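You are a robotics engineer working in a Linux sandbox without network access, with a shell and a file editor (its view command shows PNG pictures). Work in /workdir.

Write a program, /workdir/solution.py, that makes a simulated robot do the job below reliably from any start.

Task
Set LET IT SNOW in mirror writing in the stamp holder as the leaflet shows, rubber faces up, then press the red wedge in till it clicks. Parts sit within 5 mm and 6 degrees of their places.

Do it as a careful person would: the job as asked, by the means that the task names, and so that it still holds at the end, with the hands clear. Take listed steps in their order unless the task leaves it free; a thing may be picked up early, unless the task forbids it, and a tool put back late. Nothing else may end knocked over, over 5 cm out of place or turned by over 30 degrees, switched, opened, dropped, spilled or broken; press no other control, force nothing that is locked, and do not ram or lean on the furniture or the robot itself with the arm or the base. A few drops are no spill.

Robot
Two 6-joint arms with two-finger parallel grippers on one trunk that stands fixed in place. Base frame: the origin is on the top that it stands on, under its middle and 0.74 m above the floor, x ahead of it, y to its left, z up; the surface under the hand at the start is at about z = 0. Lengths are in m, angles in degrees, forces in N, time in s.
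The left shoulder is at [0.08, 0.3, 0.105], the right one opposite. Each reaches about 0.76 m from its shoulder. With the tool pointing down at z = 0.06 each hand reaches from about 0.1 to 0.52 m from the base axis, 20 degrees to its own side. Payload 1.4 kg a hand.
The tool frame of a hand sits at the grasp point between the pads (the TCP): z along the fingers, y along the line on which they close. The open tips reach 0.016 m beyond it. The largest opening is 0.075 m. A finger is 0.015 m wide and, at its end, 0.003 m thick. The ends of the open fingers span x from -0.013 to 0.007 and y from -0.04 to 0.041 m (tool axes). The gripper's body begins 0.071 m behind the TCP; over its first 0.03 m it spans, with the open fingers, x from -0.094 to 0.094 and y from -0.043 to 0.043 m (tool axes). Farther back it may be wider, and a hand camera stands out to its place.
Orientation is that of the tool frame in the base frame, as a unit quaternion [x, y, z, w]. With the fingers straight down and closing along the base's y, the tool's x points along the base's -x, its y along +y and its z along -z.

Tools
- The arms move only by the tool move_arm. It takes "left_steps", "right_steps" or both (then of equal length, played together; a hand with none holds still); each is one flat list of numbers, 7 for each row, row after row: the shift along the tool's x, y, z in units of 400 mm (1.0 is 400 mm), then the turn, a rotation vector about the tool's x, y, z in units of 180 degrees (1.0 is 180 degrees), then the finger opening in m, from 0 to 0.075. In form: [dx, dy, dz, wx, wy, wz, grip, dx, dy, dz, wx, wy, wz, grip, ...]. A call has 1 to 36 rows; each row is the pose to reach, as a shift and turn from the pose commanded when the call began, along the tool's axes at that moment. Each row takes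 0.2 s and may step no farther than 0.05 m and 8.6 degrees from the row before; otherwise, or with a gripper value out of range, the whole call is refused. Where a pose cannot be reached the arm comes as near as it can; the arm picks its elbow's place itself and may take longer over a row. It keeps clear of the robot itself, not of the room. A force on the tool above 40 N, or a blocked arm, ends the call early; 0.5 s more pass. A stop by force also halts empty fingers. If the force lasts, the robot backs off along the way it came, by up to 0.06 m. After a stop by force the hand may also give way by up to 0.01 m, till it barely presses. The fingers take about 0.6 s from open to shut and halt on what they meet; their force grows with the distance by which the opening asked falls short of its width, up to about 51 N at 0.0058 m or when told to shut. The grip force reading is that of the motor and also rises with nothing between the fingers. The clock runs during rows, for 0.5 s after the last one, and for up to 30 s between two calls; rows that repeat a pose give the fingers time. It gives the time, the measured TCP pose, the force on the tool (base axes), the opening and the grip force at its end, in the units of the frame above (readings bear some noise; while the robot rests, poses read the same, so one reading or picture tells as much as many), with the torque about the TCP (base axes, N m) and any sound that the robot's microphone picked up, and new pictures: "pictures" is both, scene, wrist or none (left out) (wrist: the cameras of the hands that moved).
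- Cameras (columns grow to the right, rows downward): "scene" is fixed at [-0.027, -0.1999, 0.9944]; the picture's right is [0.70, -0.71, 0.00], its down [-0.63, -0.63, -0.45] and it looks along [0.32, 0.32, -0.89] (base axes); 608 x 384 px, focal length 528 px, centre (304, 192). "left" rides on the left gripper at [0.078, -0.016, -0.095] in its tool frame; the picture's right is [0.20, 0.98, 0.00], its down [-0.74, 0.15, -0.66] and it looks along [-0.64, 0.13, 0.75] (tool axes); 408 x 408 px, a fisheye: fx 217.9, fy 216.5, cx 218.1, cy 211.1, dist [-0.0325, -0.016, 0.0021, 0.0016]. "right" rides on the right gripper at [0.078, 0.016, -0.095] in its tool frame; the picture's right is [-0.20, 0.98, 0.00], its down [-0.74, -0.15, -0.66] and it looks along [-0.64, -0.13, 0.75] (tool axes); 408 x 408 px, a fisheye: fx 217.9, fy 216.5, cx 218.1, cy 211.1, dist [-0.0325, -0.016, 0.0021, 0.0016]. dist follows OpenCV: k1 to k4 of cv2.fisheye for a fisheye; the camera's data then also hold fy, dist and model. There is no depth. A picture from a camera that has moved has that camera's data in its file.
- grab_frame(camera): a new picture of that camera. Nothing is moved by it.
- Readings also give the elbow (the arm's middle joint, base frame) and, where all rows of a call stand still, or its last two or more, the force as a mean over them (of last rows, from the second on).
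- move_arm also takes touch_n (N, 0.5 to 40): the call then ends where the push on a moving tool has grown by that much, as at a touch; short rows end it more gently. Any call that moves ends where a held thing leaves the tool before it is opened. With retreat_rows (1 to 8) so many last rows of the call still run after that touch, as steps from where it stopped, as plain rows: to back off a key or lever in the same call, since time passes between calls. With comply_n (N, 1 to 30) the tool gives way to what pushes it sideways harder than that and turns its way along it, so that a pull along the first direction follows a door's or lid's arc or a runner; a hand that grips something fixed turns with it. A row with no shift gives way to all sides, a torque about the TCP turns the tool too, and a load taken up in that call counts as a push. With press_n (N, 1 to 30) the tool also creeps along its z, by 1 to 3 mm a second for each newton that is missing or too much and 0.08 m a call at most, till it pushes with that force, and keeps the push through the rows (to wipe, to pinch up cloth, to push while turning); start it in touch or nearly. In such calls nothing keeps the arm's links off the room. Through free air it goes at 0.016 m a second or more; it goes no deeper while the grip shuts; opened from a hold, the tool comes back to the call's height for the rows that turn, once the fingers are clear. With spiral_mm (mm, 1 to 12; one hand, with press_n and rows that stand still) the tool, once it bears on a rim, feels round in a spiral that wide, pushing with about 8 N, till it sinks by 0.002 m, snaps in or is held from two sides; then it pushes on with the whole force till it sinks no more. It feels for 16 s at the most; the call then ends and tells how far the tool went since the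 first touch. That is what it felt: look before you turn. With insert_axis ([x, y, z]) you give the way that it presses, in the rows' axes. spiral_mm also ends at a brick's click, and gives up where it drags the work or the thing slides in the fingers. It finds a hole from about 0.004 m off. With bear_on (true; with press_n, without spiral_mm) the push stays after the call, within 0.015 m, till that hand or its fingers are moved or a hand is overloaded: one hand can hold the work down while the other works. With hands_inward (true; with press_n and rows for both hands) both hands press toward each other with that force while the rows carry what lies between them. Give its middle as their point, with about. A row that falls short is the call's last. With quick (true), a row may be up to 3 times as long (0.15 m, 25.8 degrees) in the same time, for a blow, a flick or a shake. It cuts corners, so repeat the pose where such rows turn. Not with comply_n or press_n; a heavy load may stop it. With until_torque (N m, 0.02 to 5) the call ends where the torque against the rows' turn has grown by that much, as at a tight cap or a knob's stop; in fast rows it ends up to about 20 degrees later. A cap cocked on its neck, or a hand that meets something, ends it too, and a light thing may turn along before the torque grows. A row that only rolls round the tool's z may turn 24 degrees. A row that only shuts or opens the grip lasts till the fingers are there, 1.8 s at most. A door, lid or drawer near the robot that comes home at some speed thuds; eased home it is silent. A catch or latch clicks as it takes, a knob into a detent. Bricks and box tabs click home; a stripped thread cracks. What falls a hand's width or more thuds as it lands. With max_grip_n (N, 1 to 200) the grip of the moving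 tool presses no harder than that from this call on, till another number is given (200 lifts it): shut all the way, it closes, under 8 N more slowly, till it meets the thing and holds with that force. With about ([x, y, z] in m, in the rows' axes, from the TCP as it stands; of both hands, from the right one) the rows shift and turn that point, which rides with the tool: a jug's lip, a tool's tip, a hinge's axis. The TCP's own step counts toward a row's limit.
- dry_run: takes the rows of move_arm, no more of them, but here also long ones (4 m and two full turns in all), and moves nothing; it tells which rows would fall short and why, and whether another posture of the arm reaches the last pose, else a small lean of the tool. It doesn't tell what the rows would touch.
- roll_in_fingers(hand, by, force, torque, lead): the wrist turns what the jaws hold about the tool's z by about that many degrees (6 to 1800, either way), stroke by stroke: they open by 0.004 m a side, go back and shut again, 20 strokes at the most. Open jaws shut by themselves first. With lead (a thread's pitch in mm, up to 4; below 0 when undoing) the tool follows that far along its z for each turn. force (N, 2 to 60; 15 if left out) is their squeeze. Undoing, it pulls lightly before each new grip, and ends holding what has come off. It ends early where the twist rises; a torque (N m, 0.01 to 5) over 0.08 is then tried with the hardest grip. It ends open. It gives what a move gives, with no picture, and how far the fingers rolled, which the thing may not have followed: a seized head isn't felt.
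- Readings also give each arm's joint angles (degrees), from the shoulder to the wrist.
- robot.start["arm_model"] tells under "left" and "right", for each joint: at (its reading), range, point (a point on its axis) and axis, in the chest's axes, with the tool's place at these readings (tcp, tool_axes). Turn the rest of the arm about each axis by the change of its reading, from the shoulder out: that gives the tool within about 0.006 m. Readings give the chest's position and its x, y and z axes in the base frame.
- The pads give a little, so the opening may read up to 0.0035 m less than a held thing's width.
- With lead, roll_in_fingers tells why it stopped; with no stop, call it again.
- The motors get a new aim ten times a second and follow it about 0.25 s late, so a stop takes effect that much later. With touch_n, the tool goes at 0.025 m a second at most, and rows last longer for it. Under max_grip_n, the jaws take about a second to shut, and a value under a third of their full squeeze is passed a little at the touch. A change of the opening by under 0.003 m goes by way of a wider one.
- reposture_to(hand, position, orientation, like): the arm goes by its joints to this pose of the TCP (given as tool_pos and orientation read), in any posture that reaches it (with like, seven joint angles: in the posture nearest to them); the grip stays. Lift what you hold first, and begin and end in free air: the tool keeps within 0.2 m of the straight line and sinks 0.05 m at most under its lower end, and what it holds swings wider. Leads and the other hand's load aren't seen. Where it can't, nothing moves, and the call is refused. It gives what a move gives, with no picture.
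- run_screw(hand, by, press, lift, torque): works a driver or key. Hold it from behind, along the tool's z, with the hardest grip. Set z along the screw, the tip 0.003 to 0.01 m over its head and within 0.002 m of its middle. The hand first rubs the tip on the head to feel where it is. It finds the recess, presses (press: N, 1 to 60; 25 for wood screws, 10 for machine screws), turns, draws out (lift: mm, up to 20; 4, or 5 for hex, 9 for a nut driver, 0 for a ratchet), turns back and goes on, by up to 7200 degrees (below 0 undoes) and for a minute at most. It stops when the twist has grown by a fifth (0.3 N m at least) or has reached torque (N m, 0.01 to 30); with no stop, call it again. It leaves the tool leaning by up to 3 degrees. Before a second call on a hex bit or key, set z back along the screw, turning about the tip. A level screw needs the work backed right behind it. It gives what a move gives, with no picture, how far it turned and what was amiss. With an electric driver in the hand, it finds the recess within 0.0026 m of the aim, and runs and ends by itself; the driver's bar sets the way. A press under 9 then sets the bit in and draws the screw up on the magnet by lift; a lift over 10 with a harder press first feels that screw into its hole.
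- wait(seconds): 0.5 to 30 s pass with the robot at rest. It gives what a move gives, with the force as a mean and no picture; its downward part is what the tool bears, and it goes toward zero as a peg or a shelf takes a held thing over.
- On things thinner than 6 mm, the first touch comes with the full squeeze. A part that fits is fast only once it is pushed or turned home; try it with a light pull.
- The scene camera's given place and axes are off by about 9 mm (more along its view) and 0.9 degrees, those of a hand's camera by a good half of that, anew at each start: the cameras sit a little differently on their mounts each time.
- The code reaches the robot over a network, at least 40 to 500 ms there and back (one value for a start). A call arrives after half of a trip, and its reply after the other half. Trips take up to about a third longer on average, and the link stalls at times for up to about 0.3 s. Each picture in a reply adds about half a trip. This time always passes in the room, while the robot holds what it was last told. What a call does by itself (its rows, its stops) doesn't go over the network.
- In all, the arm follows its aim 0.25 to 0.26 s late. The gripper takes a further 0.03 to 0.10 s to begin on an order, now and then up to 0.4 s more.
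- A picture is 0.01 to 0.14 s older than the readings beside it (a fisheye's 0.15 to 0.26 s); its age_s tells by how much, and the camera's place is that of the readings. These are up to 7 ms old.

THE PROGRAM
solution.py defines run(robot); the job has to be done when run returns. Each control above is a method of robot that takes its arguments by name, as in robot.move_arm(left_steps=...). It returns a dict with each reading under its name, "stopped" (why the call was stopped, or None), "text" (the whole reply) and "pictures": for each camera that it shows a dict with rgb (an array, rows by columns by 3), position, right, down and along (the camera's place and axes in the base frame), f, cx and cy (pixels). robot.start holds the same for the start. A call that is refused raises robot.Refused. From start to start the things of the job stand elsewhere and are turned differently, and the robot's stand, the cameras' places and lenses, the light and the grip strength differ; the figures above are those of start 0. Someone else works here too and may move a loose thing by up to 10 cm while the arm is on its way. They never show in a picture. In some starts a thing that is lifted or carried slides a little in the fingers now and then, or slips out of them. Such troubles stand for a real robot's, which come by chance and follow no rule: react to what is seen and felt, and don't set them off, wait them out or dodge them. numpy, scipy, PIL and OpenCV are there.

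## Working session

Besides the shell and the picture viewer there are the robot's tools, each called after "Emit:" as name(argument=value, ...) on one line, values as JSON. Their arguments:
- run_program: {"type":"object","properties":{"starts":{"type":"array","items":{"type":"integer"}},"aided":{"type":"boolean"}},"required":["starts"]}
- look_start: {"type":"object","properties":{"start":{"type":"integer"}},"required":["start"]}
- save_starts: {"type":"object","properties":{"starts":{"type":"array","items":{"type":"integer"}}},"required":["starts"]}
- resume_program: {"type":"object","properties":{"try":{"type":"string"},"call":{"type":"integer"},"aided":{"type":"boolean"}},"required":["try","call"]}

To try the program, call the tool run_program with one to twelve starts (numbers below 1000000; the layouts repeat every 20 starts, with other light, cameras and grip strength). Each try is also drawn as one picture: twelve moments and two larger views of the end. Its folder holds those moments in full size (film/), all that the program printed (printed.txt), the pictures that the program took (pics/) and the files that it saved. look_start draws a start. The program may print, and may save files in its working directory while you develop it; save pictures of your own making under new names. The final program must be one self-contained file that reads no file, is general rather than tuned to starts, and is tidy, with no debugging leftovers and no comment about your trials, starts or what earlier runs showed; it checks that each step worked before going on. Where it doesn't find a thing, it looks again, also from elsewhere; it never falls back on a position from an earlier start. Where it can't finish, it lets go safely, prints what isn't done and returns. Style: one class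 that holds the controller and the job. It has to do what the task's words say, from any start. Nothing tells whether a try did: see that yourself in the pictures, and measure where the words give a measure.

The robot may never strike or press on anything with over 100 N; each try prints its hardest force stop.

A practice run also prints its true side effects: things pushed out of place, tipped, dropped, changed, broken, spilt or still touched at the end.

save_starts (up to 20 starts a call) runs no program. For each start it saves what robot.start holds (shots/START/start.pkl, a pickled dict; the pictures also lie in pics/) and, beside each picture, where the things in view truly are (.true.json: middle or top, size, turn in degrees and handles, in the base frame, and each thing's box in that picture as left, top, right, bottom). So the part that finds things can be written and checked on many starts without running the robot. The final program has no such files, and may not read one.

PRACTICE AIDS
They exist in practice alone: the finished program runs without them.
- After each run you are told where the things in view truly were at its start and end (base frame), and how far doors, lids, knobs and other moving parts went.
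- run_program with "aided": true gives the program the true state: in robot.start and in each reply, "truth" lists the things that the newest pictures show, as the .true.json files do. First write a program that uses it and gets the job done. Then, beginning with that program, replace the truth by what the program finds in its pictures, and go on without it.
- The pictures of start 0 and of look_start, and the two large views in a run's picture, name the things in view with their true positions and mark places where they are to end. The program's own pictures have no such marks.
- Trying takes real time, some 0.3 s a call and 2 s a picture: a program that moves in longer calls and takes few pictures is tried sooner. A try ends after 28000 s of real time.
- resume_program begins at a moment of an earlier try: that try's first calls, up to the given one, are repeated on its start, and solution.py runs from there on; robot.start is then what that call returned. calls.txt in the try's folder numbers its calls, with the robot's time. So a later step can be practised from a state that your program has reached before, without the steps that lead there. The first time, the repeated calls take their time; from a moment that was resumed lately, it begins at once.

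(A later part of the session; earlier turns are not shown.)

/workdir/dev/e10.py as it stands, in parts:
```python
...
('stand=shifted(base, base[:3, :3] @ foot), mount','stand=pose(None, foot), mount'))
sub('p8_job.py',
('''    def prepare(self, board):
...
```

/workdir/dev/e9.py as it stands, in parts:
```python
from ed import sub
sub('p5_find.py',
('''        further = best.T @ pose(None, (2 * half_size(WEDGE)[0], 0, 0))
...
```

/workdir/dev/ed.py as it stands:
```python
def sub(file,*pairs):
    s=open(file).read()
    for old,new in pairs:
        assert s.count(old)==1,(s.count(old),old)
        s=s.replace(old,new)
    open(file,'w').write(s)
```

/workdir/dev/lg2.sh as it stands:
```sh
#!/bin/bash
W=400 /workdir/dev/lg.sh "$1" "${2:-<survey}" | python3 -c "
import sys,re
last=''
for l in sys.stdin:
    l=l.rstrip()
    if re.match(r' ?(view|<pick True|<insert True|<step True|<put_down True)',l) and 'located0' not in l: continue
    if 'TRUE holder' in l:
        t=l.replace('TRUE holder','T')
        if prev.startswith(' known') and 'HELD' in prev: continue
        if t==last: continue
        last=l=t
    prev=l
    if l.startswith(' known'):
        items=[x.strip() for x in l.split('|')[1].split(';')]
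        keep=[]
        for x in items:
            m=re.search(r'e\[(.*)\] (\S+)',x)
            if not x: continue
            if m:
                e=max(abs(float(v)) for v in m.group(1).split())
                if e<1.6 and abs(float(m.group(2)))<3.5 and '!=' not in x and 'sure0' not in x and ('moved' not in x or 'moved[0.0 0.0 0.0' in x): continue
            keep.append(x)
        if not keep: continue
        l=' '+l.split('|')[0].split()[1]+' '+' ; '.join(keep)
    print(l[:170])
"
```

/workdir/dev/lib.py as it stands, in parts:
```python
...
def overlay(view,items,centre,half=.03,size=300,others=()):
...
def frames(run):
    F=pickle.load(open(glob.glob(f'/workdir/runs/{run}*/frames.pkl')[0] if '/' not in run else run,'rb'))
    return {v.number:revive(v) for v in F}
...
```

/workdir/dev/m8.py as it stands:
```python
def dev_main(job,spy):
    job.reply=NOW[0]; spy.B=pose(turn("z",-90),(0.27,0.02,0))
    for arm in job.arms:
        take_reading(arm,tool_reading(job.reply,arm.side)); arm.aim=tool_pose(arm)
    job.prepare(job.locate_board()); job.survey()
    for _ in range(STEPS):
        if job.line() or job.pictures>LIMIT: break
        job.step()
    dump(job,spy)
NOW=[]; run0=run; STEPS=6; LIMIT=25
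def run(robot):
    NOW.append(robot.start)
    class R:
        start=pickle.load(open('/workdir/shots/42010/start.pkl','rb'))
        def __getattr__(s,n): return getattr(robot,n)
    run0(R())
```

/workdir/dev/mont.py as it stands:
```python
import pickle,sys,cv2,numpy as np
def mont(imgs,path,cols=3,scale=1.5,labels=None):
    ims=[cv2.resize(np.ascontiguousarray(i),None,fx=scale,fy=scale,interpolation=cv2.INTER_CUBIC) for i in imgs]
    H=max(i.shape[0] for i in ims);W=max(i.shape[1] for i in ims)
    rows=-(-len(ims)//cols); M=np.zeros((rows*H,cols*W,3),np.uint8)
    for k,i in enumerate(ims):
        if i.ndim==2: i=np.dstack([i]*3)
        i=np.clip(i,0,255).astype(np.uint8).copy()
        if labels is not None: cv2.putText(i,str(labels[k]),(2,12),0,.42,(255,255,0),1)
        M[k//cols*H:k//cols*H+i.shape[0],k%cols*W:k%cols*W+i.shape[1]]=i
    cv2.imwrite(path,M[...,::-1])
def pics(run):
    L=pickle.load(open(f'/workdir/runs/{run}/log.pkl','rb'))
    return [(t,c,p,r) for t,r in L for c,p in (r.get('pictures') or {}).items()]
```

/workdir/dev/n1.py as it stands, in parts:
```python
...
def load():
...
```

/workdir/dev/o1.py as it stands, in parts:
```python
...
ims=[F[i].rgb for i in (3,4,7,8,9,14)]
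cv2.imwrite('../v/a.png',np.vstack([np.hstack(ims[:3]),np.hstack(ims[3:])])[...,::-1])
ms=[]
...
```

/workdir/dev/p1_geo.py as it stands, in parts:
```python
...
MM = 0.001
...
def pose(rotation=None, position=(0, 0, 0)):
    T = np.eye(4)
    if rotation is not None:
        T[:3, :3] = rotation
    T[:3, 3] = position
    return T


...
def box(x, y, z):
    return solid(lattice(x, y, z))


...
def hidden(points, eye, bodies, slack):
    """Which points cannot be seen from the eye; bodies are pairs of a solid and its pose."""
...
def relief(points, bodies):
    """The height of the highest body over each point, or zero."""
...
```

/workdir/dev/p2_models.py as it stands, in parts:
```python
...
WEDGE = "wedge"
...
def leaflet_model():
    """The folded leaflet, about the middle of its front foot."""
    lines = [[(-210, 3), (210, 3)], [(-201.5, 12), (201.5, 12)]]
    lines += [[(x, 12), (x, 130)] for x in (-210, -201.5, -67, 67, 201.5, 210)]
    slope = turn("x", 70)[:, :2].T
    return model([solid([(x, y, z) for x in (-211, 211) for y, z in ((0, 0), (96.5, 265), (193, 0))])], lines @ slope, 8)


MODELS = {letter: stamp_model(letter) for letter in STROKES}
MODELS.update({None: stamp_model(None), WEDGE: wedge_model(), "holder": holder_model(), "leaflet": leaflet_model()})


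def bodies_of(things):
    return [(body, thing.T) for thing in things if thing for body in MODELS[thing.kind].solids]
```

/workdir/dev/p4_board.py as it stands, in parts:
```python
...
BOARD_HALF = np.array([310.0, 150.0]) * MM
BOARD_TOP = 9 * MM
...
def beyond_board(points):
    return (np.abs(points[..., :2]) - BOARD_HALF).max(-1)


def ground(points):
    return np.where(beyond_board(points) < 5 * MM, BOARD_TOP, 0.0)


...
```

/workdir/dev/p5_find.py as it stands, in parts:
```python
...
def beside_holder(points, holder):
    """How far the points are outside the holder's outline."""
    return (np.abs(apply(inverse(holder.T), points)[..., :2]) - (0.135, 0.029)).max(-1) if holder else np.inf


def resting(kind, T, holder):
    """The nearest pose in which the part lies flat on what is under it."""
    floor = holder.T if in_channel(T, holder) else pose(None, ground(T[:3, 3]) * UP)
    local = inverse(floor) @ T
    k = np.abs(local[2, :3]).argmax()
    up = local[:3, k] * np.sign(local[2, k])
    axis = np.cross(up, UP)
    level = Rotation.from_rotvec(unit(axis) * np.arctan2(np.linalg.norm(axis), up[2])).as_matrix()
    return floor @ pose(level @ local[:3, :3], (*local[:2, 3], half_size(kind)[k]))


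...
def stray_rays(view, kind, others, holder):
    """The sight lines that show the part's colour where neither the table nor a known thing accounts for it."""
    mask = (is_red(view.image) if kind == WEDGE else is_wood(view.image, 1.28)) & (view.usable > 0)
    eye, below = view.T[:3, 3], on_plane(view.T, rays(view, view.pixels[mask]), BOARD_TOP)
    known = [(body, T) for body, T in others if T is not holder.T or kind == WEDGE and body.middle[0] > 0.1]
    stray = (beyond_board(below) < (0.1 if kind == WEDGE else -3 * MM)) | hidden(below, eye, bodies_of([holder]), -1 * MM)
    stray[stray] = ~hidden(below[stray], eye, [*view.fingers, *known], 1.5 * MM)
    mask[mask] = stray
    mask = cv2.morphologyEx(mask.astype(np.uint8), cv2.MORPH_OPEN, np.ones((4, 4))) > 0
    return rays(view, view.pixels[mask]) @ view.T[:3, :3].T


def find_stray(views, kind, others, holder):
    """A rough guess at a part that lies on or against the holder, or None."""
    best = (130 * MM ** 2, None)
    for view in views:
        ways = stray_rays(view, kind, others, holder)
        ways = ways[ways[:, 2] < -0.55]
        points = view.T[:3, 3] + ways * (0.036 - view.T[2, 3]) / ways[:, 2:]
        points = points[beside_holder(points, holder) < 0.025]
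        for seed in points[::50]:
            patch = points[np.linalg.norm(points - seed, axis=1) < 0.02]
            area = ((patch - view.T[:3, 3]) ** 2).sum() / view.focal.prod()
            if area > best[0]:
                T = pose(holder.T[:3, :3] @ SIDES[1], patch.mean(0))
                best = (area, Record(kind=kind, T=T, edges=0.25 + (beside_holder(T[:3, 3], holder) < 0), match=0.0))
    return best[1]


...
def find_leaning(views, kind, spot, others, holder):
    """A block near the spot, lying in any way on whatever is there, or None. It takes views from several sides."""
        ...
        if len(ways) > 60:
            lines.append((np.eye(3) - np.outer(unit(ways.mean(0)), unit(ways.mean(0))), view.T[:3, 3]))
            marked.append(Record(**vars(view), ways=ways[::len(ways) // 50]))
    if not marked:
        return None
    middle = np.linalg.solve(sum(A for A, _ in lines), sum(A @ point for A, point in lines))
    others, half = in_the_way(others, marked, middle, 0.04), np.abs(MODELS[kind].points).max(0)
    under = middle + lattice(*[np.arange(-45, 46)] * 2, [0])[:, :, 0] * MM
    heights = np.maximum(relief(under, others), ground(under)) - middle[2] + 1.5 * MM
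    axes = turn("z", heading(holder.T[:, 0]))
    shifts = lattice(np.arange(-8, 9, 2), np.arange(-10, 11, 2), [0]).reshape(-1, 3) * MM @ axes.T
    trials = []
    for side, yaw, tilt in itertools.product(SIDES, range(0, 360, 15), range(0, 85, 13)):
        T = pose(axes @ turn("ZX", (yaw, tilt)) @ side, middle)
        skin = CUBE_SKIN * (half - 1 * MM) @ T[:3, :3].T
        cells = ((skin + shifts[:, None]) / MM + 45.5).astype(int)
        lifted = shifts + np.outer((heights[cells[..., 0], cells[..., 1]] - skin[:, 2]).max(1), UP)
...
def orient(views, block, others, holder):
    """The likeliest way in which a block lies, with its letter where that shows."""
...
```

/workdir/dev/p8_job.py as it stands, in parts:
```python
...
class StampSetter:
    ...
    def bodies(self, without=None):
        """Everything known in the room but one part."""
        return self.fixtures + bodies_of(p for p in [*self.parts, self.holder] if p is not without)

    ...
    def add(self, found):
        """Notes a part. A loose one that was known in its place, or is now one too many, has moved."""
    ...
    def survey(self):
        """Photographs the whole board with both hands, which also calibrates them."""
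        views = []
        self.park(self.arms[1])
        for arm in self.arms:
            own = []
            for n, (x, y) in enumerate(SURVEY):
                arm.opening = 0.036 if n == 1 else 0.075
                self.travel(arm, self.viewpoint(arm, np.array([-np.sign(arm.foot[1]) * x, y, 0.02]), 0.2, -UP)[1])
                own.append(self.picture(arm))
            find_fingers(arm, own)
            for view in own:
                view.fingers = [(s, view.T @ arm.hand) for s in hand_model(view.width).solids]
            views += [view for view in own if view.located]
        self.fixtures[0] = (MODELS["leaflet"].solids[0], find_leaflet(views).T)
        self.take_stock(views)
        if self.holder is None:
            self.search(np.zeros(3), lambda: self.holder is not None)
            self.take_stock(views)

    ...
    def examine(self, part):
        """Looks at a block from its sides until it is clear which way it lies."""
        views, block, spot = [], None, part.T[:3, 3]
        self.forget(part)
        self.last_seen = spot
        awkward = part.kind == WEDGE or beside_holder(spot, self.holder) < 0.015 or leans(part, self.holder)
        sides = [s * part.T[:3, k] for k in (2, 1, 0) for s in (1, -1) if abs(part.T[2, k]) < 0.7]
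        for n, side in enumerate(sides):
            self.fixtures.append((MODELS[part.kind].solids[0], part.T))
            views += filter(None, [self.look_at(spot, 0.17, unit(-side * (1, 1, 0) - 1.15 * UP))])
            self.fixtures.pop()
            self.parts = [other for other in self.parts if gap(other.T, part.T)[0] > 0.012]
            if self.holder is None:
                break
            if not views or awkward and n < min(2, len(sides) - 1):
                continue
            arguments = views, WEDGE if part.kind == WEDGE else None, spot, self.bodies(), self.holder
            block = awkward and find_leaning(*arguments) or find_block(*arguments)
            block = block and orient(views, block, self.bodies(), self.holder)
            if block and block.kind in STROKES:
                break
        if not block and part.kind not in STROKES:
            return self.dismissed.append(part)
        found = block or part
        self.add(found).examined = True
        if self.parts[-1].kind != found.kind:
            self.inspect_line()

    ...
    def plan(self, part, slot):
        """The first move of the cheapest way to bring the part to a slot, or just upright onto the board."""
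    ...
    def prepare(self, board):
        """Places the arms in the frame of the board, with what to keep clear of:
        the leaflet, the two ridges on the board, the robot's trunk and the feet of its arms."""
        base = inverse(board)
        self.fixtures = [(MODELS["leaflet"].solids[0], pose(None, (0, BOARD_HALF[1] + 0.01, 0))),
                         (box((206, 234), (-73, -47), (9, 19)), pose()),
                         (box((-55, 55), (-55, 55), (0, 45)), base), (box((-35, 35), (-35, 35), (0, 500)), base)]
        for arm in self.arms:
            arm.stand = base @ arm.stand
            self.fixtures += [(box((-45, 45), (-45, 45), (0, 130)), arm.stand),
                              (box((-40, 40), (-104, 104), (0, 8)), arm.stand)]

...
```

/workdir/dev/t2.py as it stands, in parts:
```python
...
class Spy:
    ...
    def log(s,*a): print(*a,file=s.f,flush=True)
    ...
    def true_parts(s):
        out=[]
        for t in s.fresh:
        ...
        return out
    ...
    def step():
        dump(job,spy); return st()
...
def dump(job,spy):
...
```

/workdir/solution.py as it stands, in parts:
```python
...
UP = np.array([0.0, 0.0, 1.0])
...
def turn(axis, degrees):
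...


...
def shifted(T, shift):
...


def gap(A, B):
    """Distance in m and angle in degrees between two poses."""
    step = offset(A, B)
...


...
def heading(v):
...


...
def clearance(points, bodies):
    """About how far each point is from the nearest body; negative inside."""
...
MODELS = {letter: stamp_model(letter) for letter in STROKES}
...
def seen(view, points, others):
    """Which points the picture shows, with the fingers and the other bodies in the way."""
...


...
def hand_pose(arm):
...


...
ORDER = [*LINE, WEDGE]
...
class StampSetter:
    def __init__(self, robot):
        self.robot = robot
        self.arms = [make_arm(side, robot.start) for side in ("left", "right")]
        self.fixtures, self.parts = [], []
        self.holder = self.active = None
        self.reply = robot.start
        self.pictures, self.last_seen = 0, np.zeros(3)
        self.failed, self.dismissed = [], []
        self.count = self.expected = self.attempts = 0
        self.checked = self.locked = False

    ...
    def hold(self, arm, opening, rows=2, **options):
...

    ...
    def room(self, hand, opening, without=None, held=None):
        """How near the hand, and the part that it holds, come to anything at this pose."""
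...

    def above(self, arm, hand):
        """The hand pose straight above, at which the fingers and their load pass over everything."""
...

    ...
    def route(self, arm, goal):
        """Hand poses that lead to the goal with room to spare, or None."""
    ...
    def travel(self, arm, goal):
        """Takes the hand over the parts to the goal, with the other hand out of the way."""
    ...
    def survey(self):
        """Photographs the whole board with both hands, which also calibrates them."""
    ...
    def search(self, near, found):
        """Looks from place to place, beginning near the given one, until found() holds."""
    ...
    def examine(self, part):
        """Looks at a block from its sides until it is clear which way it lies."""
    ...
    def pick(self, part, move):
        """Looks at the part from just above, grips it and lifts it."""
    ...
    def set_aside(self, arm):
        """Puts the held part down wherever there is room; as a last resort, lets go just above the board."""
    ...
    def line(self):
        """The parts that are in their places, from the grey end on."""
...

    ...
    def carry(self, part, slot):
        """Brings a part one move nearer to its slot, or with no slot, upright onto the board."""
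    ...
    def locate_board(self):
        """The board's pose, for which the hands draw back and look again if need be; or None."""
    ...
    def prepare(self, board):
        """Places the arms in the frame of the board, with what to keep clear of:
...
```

Emit:
resume_program(try="057_start42010", call=30, aided=true)

```text
start 42010: the program ran to its end; ended at 540 s after 84 calls; force stops 0; side effects: none; picture: runs/059_start42010/film.png
truly, at the start (base frame, m): stamp holder middle [0.21, 0.02, 0.021], turned -90.0 degrees; letter w stamp middle [0.416, -0.255, 0.024], turned 41.0 degrees; letter o stamp middle [0.365, 0.063, 0.024], turned -47.0 degrees; letter n stamp middle [0.253, -0.247, 0.024], turned -17.0 degrees; letter s stamp middle [0.341, 0.021, 0.024], turned 74.0 degrees; snowflake stamp middle [0.364, 0.269, 0.024], turned 13.0 degrees; letter t stamp middle [0.402, 0.137, 0.024], turned 10.0 degrees; letter i stamp middle [0.125, -0.079, 0.024], turned -121.0 degrees; snowflake stamp middle [0.327, 0.294, 0.024], turned 87.0 degrees; letter t stamp middle [0.278, -0.066, 0.024], turned 66.0 degrees; letter e stamp middle [0.319, -0.099, 0.024], turned 82.0 degrees; letter l stamp middle [0.136, -0.157, 0.024], turned 122.0 degrees; locking wedge middle [0.126, 0.037, 0.025], turned 123.0 degrees; letter h stamp middle [0.365, 0.23, 0.024], turned -90.0 degrees; greeting stamp leaflet middle [0.537, 0.02, 0.133], turned -90.0 degrees; letter a stamp middle [0.295, 0.02, 0.024], turned -90.0 degrees
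truly, at the end (base frame, m): stamp holder middle [0.21, 0.02, 0.021], turned -90.0 degrees; letter w stamp middle [0.432, -0.153, 0.022], turned -134.0 degrees; letter o stamp middle [0.365, 0.063, 0.024], turned -47.0 degrees; letter n stamp middle [0.253, -0.247, 0.024], turned -17.0 degrees; letter s stamp middle [0.341, 0.021, 0.024], turned 74.0 degrees; snowflake stamp middle [0.364, 0.269, 0.024], turned 13.0 degrees; letter t stamp middle [0.402, 0.137, 0.024], turned 10.0 degrees; letter i stamp middle [0.125, -0.079, 0.024], turned -121.0 degrees; letter t stamp middle [0.278, -0.066, 0.024], turned 66.0 degrees; letter e stamp middle [0.319, -0.099, 0.024], turned 82.0 degrees; letter l stamp middle [0.136, -0.157, 0.024], turned 122.0 degrees; locking wedge middle [0.126, 0.037, 0.025], turned 123.0 degrees; letter h stamp middle [0.365, 0.23, 0.024], turned -90.0 degrees; letter a stamp middle [0.295, 0.02, 0.024], turned -90.0 degrees; blue project board middle [0.27, 0.02, 0.009], turned -90.0 degrees; greeting stamp leaflet middle [0.537, 0.02, 0.133], turned -90.0 degrees
t 539.8 calls 84 pics 32 cpu 225
```

```bash
cd /workdir/dev; cp final_056.py ../solution.py; grep -E "^ ?(<?(step|plan|examine|search|make_room|survey|pick))|known" ../runs/059_start42010/log.txt | cut -c1-170 | uniq | head -60; cat > o5.py <<'E'
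from lib import *
F=frames('059_start42010')
d,B,n=pickle.load(open(max(glob.glob('/workdir/runs/059_start42010/state*.pkl'),key=os.path.getmtime),'rb'))
print('leaflet',d['fixtures'][0][1][:3,3]*1e3,heading(d['fixtures'][0][1][:,0]))
W=[t for v in F.values() for t in v.truth if t[0]=='W'][-1]; print(W[1][:3,3]*1e3,heading(W[1][:,0]),W[2])
c=W[1][:3,3]; out=[]
for v in F.values():
    if seen(v,c[None],[]).all():
        im=overlay(v,[(MODELS['leaflet'],d['fixtures'][0][1])],c,.045,260); cv2.putText(im,f'{v.number} {np.linalg.norm(v.T[:3,3]-c)*1e3:.0f}',(4,18),0,.6,(255,0,0),2); out.append(im)
out=out[:15]; out+=[out[0]*0]*(-len(out)%5)
cv2.imwrite('../v/a.png',np.vstack([np.hstack(out[i:i+5]) for i in range(0,len(out),5)])[...,::-1])
E
python o5.py
```

```text
survey
<survey None 33.6s 
        known *H*ASONLETIw?? | 
step
 examine None@[-117.3  131.8   24. ]/103/up1.00
        known *H*ASONLETIw? | 
        known *H*ASONLETIw? | S e[-0.3  0.3 -0. ] 2.1 tilt0
 <examine None 5.8s 
<step None 5.8s 
step
 examine None@[168.4 166.9  10. ]/-133/up-0.00
        known *H*ASONLETIwT | 
 <examine None 5.1s 
<step None 5.1s 
step
 search [168.4 166.9  10. ] <function StampSetter.step.<lo
        known *H*ASONLETIwT | 
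 <search None 4.2s 
<step None 4.2s 
step
 examine None@[273.1 163.8  15. ]/90/up1.00
        known *H*ASONLETIwT | 
 <examine None 4.8s 
<step None 4.9s 
step
 search [273.1 163.8  15. ] <function StampSetter.step.<lo
        known *H*ASONLETIwT | 
        known *H*ASONLETIwT | holder e[0.  0.5 0. ] -0.1 tilt0
        known *H*ASONLETIwT | holder e[0.2 0.4 0. ] -0.0 tilt0
        known *H*ASONLETIwT | 
        known *H*ASONLETIwT | holder e[-0.4  0.2  0. ] 0.0 tilt0
        known *H*ASONLETIwT | I e[-0.   0.9  0. ] -0.9 tilt0 ; holder e[-0.7  0.2  0. ] 0.1 tilt0
        known *H*ASONLETIwT | 
        known *H*ASONLETIwT | holder e[-0.4  0.2  0. ] 0.0 tilt0
 <search None 169.1s 
<step None 169.1s 
leaflet [  0. 172.   0.] 0.0
[173. 162.  22.] -44.00000000000002 139
```

View /workdir/v/a.png

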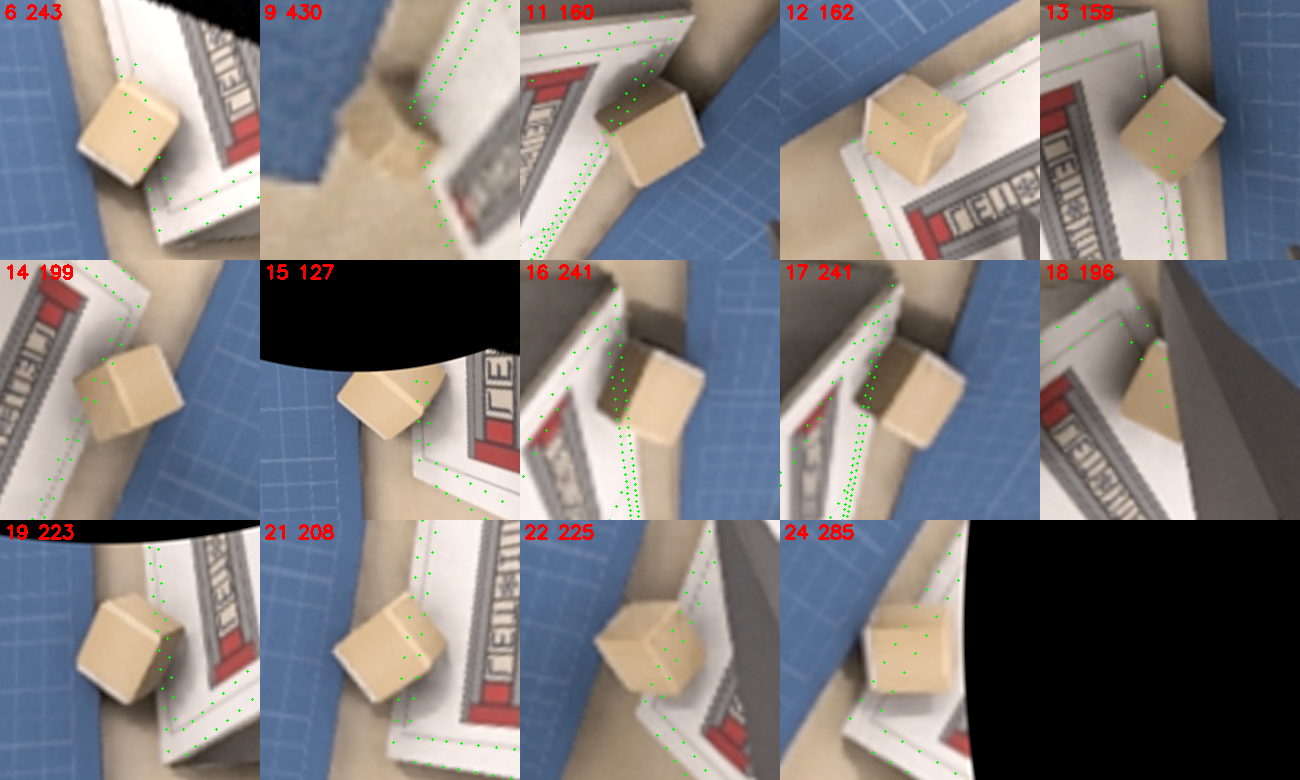

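```bash
cd /workdir/dev; for f in p2_models p5_find p8_job; do cp $f.py ${f:0:2}_056.bak; done; cat > e.py <<'E'
from ed import sub
sub('p2_models.py',
('''"leaflet": leaflet_model()})
''','''"leaflet": leaflet_model()})
LEAFLET = MODELS["leaflet"].solids[0]
'''))
sub('p5_find.py',
('''def resting(kind, T, holder):''','''def hemmed_in(points, holder, reach):
    """Whether the points are at the holder, or in the gap between the board and the leaflet."""
    in_gap = (np.abs(points[..., :2] - (0, BOARD_HALF[1] + 0.012)) < (0.21 + reach, 0.005 + reach)).all(-1)
    return in_gap | (beside_holder(points, holder) < reach)


def resting(kind, T, holder):'''),
('''    known = [(body, T) for body, T in others if T is not holder.T or kind == WEDGE and body.middle[0] > 0.1]
    stray = (beyond_board(below) < (0.1 if kind == WEDGE else -3 * MM)) | hidden(below, eye, bodies_of([holder]), -1 * MM)
''','''    backdrop, known = [], []
    for body, T in others:
        plain = T is holder.T and body.middle[0] < 0.1 if kind == WEDGE else T is holder.T or body is LEAFLET
        (backdrop if plain else known).append((body, T))
    stray = (beyond_board(below) < (0.1 if kind == WEDGE else -3 * MM)) | hidden(below, eye, backdrop, -1 * MM)
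'''),
('''    """A rough guess at a part that lies on or against the holder, or None."""''',
 '''    """A rough guess at a part that lies on or against the holder or the leaflet, or None."""'''),
('''points = points[beside_holder(points, holder) < 0.025]''','''points = points[hemmed_in(points, holder, 0.025)]'''),
('''np.maximum(relief(under, others), ground(under)) - middle[2]''','''np.maximum(relief(under, others), BOARD_TOP * (beyond_board(under) < 0)) - middle[2]'''),
)
sub('p8_job.py',
('''beside_holder(spot, self.holder) < 0.015 or leans''','''hemmed_in(spot, self.holder, 0.015) or leans'''),
('''self.fixtures[0] = (MODELS["leaflet"].solids[0], find''','''self.fixtures[0] = (LEAFLET, find'''),
('''self.fixtures = [(MODELS["leaflet"].solids[0], pose(None, (0, BOARD_HALF[1] + 0.01, 0))),
                         (box((206''','''self.fixtures = [(LEAFLET, pose(None, (0, BOARD_HALF[1] + 0.01, 0))), (box((206'''))
E
PYTHONPATH=. python e.py; cat > o6.py <<'E'
from lib import *
F=frames('059_start42010')
d,B,n=pickle.load(open(max(glob.glob('/workdir/runs/059_start42010/state*.pkl'),key=os.path.getmtime),'rb'))
job=StampSetter.__new__(StampSetter); vars(job).update(d); job.fixtures[0]=(LEAFLET,job.fixtures[0][1])
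W=[t for v in F.values() for t in v.truth if t[0]=='W'][-1]; c=W[1][:3,3]
job.parts=[p for p in job.parts if p.kind]
if __name__=='__main__':
    for v in F.values():
        g=find_stray([v],None,job.bodies(),job.holder)
        if g: print(v.number,(g.T[:3,3]*1e3).round(),end=' | ')
    spot=np.array([168.4,166.9,10])*MM; rows=[]
    for ids in ((11,12,13),(11,12,13,14)):
        V=[F[i] for i in ids]; t=time.time()
        b=find_leaning(V,None,spot,job.bodies(),job.holder); print('\n',ids,b and (b.T[:3,3]*1e3,b.edges,b.T[2,:3]),time.time()-t)
        o=orient(V,b,job.bodies(),job.holder); print(o.kind,o.T[:3,3]*1e3,heading(o.T[:,0]),np.degrees(np.arccos(o.T[2,2])),o.edges,o.score)
        rows.append(np.hstack([overlay(F[i],[(MODELS[None],o.T)],c,.035,260) for i in (11,12,13,14,21)]))
    pickle.dump(o,open('/tmp/o.pkl','wb'))
    cv2.imwrite('../v/a.png',np.vstack(rows)[...,::-1])
    part=job.add(o); part.examined=True; t=time.time()
    m=job.plan(part,None); print(m and (m.cost,m.arm.side,m.grasp.width,m.slack,(m.start@m.grasp.T)[:3]),time.time()-t)
E
python o6.py
```

```text
6 [178. 169.  36.] | 12 [166. 158.  36.] | 13 [178. 166.  36.] | 18 [184. 161.  36.] | 21 [173. 173.  36.] | 22 [169. 173.  36.] | 24 [174. 161.  36.] | 
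 (11, 12, 13) (array([176.16, 163.73,  25.94]), np.float64(0.3008300543106777), array([-0.64,  0.76,  0.08])) 4.374349355697632
None [176.12 163.74  25.93] 128.364757041466 85.42886709452324 0.3047261517948633 0.5238149167283941

 (11, 12, 13, 14) (array([171.63, 163.02,  22.3 ]), np.float64(0.42616240157728996), array([-0.6 ,  0.8 ,  0.04])) 5.970490217208862
None [172.03 162.59  22.44] -45.095912694884234 136.7994136181216 0.48454165078273664 0.48454165078273664
(np.float64(3.7432723973293953), 'right', np.float64(0.024), 0.006, array([[ 0.52, -0.68, -0.52,  0.18],
       [-0.44, -0.73,  0.52,  0.15],
       [-0.73, -0.04, -0.68,  0.03]])) 3.345212936401367
```

View /workdir/v/a.png

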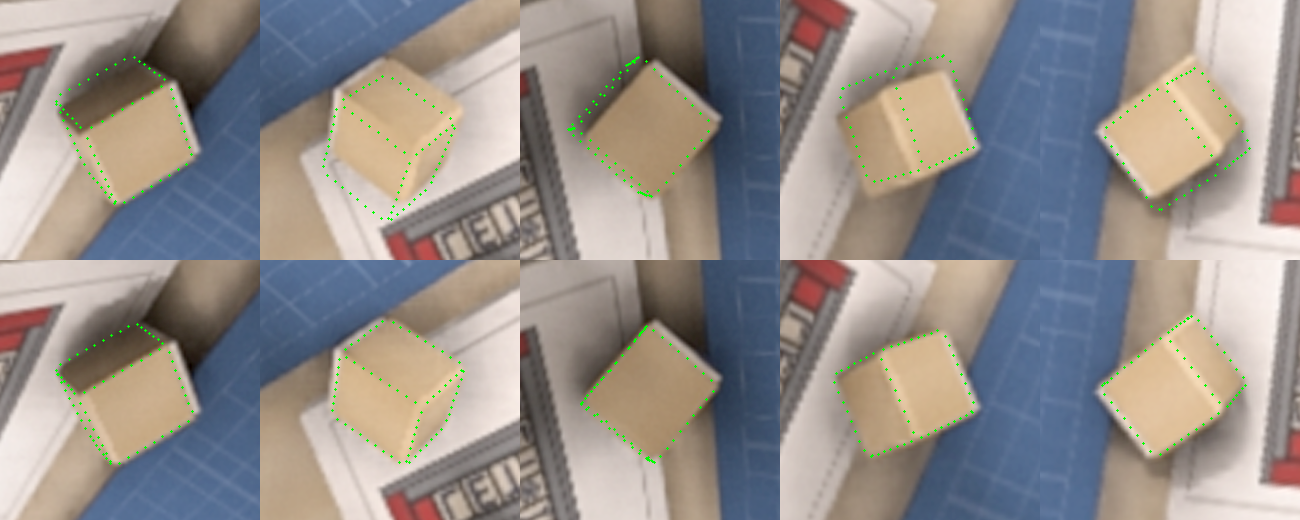

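```bash
cd /workdir/dev; sed -i 's/STEPS=6; LIMIT=25/STEPS=14; LIMIT=45/' m8.py; cat p[0-9]_*.py t2.py m8.py > ../solution.py
```

```text
(no output)
```

Emit:
resume_program(try="057_start42010", call=30, aided=true)

```text
start 42010: the program ran to its end; ended at 461 s after 107 calls; force stops 0; side effects: none; picture: runs/060_start42010/film.png
truly, at the start (base frame, m): stamp holder middle [0.21, 0.02, 0.021], turned -90.0 degrees; letter w stamp middle [0.416, -0.255, 0.024], turned 41.0 degrees; letter o stamp middle [0.365, 0.063, 0.024], turned -47.0 degrees; letter n stamp middle [0.253, -0.247, 0.024], turned -17.0 degrees; letter s stamp middle [0.341, 0.021, 0.024], turned 74.0 degrees; snowflake stamp middle [0.364, 0.269, 0.024], turned 13.0 degrees; letter t stamp middle [0.402, 0.137, 0.024], turned 10.0 degrees; letter i stamp middle [0.125, -0.079, 0.024], turned -121.0 degrees; snowflake stamp middle [0.327, 0.294, 0.024], turned 87.0 degrees; letter t stamp middle [0.278, -0.066, 0.024], turned 66.0 degrees; letter e stamp middle [0.319, -0.099, 0.024], turned 82.0 degrees; letter l stamp middle [0.136, -0.157, 0.024], turned 122.0 degrees; locking wedge middle [0.126, 0.037, 0.025], turned 123.0 degrees; letter h stamp middle [0.365, 0.23, 0.024], turned -90.0 degrees; greeting stamp leaflet middle [0.537, 0.02, 0.133], turned -90.0 degrees; letter a stamp middle [0.295, 0.02, 0.024], turned -90.0 degrees
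truly, at the end (base frame, m): stamp holder middle [0.21, 0.02, 0.021], turned -90.0 degrees; letter w stamp middle [0.21, 0.13, 0.036], turned -90.0 degrees; letter o stamp middle [0.365, 0.063, 0.024], turned -47.0 degrees; letter n stamp middle [0.253, -0.247, 0.024], turned -17.0 degrees; letter s stamp middle [0.341, 0.021, 0.024], turned 74.0 degrees; snowflake stamp middle [0.364, 0.269, 0.024], turned 13.0 degrees; letter t stamp middle [0.402, 0.137, 0.024], turned 10.0 degrees; letter i stamp middle [0.125, -0.079, 0.024], turned -121.0 degrees; letter t stamp middle [0.278, -0.066, 0.024], turned 66.0 degrees; letter e stamp middle [0.319, -0.099, 0.024], turned 82.0 degrees; letter l stamp middle [0.136, -0.157, 0.024], turned 122.0 degrees; locking wedge middle [0.126, 0.037, 0.025], turned 123.0 degrees; blue project board middle [0.27, 0.02, 0.009], turned -90.0 degrees; letter a stamp middle [0.295, 0.02, 0.024], turned -90.0 degrees; letter h stamp middle [0.365, 0.23, 0.024], turned -90.0 degrees; greeting stamp leaflet middle [0.537, 0.02, 0.133], turned -90.0 degrees
t 460.6 calls 107 pics 25 cpu 86
```

```bash
cd /workdir/dev; cp final_056.py ../solution.py; grep -E "^ ?(<?(plan|examine|search|make_room|pick|put_down|insert))|HELD" ../runs/060_start42010/log.txt | cut -c1-200 | uniq | head -50; grep -E "^ +#" ../runs/060_start42010/log.txt | awk -F'[][]' '{split($2,a," "); m=sqrt(a[1]^2+a[2]^2+a[3]^2); if(m>8) print}' | head
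```

```text
 examine None@[177.9 168.8  36. ]/0/up0.00
 <examine None 18.5s 
 plan None@[171.8 162.1  22.7]/-43/up-0.76 None
 <plan move(right c3.79 w24 slotNone to[180. 100.]) 3.0s 
 pick None@[171.8 162.1  22.7]/-43/up-0.76 move(right c3.79 w24 slotNone to[180. 100.])
 <pick True 1.4s 
 put_down right [180. 100.  19.] 0.006
        known *H*ASONLETIw | HELD sure1 moved[0.0 -0.0 0.0 -0.0 -0.0 -0.0] None!=W e[-0. -0. -1.] -12.9 tilt91
 <put_down True 3.4s 
 examine None@[177.4  97.7  19. ]/67/up-0.00
 <examine None 5.4s 
 plan W@[177.7  97.4  19.1]/116/up0.00 0
 <plan move(right c3.70 w24 slotNone to[120. 100.]) 0.5s 
 pick W@[177.7  97.4  19.1]/116/up0.00 move(right c3.70 w24 slotNone to[120. 100.])
 <pick True 2.3s 
 put_down right [120. 100.  24.] 0.006
        known *H*ASONLETIw | HELD sure1 moved[0.0 -0.0 0.0 0.0 0.0 -0.0] W e[-0.4 -0.4 -0.5] -0.5 tilt1
 <put_down True 4.1s 
 plan W@[117.6  97.9  24. ]/-1/up1.00 0
 <plan move(left c1.46 w24 slot0 to[-110.  -60.]) 0.0s 
 pick W@[117.6  97.9  24. ]/-1/up1.00 move(left c1.46 w24 slot0 to[-110.  -60.])
 <pick False 1.9s 
 plan W@[117.3  97.8  24. ]/-1/up1.00 0
 <plan move(right c1.49 w24 slot0 to[-110.  -60.]) 0.1s 
 pick W@[117.3  97.8  24. ]/-1/up1.00 move(right c1.49 w24 slot0 to[-110.  -60.])
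 <pick True 1.9s 
 insert right 0
        known *H*ASONLETIw | holder e[0.2 0.2 0. ] -0.0 tilt0 ; HELD sure1 moved[0.0 0.0 0.0 -0.0 0.0 0.0] W e[ 0.2 -0.1  0.4] -0.1 tilt1
        known *H*ASONLETIw | holder e[0.5 0.1 0. ] -0.1 tilt0 ; HELD sure1 moved[0.0 -0.0 0.0 0.0 0.0 0.0] W e[0.5 0.  0.3] 0.2 tilt0
 <insert True 5.7s 
```

```bash
cd /workdir/dev; cat m3.py; echo ----; cat m4.py; echo ----; cat lg4.sh
```

```text
def dev_main(job,spy):
    restore(job,spy,STATE); self=job
    rng=np.random.default_rng(spy.n)
    for p in job.parts: p.seated=any(p is q for q in job.line())
    loose=[p for p in job.parts if not p.seated and p.kind not in SPARES]
    x0=slot_pose(len(job.line()))[0,3]
    for part,x in zip(loose[::-1],[x0-50,x0,x0+50,x0+100,x0-90]):
        if abs(x)>115: continue
        move=job.plan(part,None)
        if not move or not job.pick(part,move): continue
        arm=move.arm; at=apply(job.holder.T,np.array([x,rng.uniform(-18,18),15])*MM)
        h=hand_pose(arm); goal=job.above(arm,shifted(h,(at-apply(h,TIP))*(1,1,0)))
        job.travel(arm,goal); arm.held=None; job.hold(arm,0.06,rows=6)
        known=[(p.kind,p.T) for p in [*job.parts,job.holder]]
        for d in [-UP]+[unit(np.array([np.cos(a),np.sin(a),-1.15])) for a in (0.5,2.1,3.7,5.3)]:
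            arm.opening=0.075
            g=job.viewpoint(arm,at+0.012*UP,0.19,d)[1]
            if g is not None and job.travel(arm,shifted(g,0.012*UP)):
                v=job.picture(arm); spy.frames[-1].parts=known; spy.frames[-1].drop=(part.kind,at)
        c=[t for t in spy.true_parts() if t[0]==part.kind and all(gap(t[1],T)[0]>.006 for k,T in known)]
        for k,U,tilt in c: print(k,(apply(inverse(job.holder.T),U[:3,3])*1e3).round(),tilt)
        if c: job.parts.append(Record(kind=None,T=c[0][1],seen=0,seated=False,examined=True,proofread=True))
----
def dev_main(job,spy):
    restore(job,spy,STATE); job.dismissed=[]; job.count=len(job.parts)
    for dx,y in DROPS:
        for p in job.parts: p.seated=any(p is q for q in job.line())
        n=len(job.line())
        if n>=len(ORDER): break
        part=[p for p in job.parts if not p.seated and p.kind==ORDER[n]][0]
        move=job.plan(part,None)
        if not move or not job.pick(part,move): continue
        arm=move.arm; at=apply(job.holder.T,np.array([slot_pose(n)[0,3]/MM+dx,y,15])*MM)
        h=hand_pose(arm); job.travel(arm,job.above(arm,shifted(h,(at-apply(h,TIP))*(1,1,0))))
        arm.held=None; job.hold(arm,0.06,rows=6); job.last_seen=hand_pose(arm)[:3,3]
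        spy.log('step DROPPED',part.kind); t0=spy.t
        for k in range(16):
            job.step()
            if len(job.line())>n and len(job.parts)>=14 and not any(beside_holder(p.T[:3,3],job.holder)<0 and not any(p is q for q in job.line()) for p in job.parts): break
        print(part.kind,'steps',k+1,'time',round(spy.t-t0),'line',n,len(job.line()))
        if k==15: break
----
#!/bin/bash
# only what is out of the ordinary
/workdir/dev/lg2.sh "$1" "$2" | grep -v "^ {\|<step\|<plan move\|look_at\|<inspect\|<examine\|<search\|<finish\|<press\|<make_room\|<set_aside" | python3 -c "
import sys,re
for l in sys.stdin:
    l=l.rstrip().replace('-0.0','0.0')
    if 'HELD' in l and 'sure1 moved[0.0 0.0 0.0' in l and '!=' not in l:
        m=re.search(r'HELD.*e\[(.*)\] (\S+)',l)
        if m and max(abs(float(v)) for v in m.group(1).split())<2.5 and abs(float(m.group(2)))<3: continue
    if l.startswith(' T ['):
        m=re.findall(r'\[(\S+) (\S+) (\S+)\]\S+/(\d+)',l.replace('[ ','['))
        if all(abs((float(x)+110+10)%20-10)<2.5 and abs(float(y))<1.5 and abs(float(z)-15)<1.5 and int(t)<3 for x,y,z,t in m): continue
    l=re.sub(r'move\((\w)\w+ c(\S+) w\d+ slot(\w+) to.*',r'\1 c\2 >\3',l)
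    if l.startswith(' insert'): continue
    print(l[:130])
"
```

```bash
cd /workdir/dev; cat > m9.py <<'E'
def dev_main(job,spy):
    job.prepare(job.locate_board()); job.survey()
    if spy.B is None: spy.B=job.locate_board()
    rng=np.random.default_rng(int(abs(spy.start['pictures']['scene']['position'][0])*1e6))
    for zone in ('gap','gap','wedge' if rng.random()<.5 else 'rim'):
        for p in job.parts: p.seated=any(p is q for q in job.line())
        n=len(job.line()); job.count=len(job.parts); kind=WEDGE if zone=='wedge' else ORDER[n]
        c=[p for p in job.parts if not p.seated and p.kind==kind]
        if not c: print(zone,'no part'); continue
        part=c[0]
        if kind==WEDGE: job.examine(part); part=[p for p in job.parts if p.kind==kind][0]
        move=job.plan(part,None)
        if not move or not job.pick(part,move): print(zone,'no pick'); continue
        arm=move.arm; h=hand_pose(arm); goal=None
        for _ in range(400):
            at=np.array([rng.uniform(-.2,.2),rng.uniform(.138,.168) if zone!='rim' else rng.uniform(-.16,-.14),0.05])
            if clearance(np.array([[at[0],at[1],.02]]),bodies_of([*job.parts,job.holder]))[0]<.022: continue
            R=turn('zxy',(rng.uniform(-80,80),rng.uniform(-5,25),rng.uniform(-15,15)))@h[:3,:3]
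            g=pose(R); g=job.above(arm,shifted(g,at-(g@part.grasp)[:3,3]-.03*UP))
            if g is not None and g[2,2]<-.75 and job.room(g,0.06,held=part)>3*MM and job.route(arm,g): goal=g; break
        if goal is None or not job.travel(arm,goal): print(zone,'no way'); job.set_aside(arm); continue
        arm.held=None; job.hold(arm,0.05,rows=6); job.last_seen=hand_pose(arm)[:3,3]
        known=[(p.kind,p.T) for p in [*job.parts,job.holder]]
        job.hold(arm,0.05,rows=3,pictures='both')
        lie=[(tuple((U[:3,3]*1e3).round()),tilt) for k,U,tilt in spy.true_parts() if k==kind and all(gap(U,T)[0]>.006 for _,T in known)]
        spy.log('step DROPPED',kind,lie); t0,p0=spy.t,job.pictures; ok=False
        for k in range(18):
            w=[p for p in job.parts if p.kind==WEDGE]
            if kind!=WEDGE or not w: job.step() if kind!=WEDGE or k==0 else job.search(job.last_seen,lambda:any(p.kind==WEDGE for p in job.parts))
            elif arm.held: job.step()
            elif not w[0].examined: job.examine(w[0])
            elif w[0].T[2,2]>.9 and abs(w[0].T[1,3])<.125: ok=True
            else: job.carry(w[0],None)
            ok=ok or len(job.line())>n and kind!=WEDGE
            if ok or job.pictures-p0>45: break
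        print(zone,kind,str(lie).replace('np.float64',''),'OK' if ok else 'FAILED','steps',k+1,'pics',job.pictures-p0)
        if not ok: break
    dump(job,spy)
E
cat p[0-9]_*.py t2.py m9.py > ../solution.py; python -c "import ast;ast.parse(open('../solution.py').read())"
```

```text
(no output)
```

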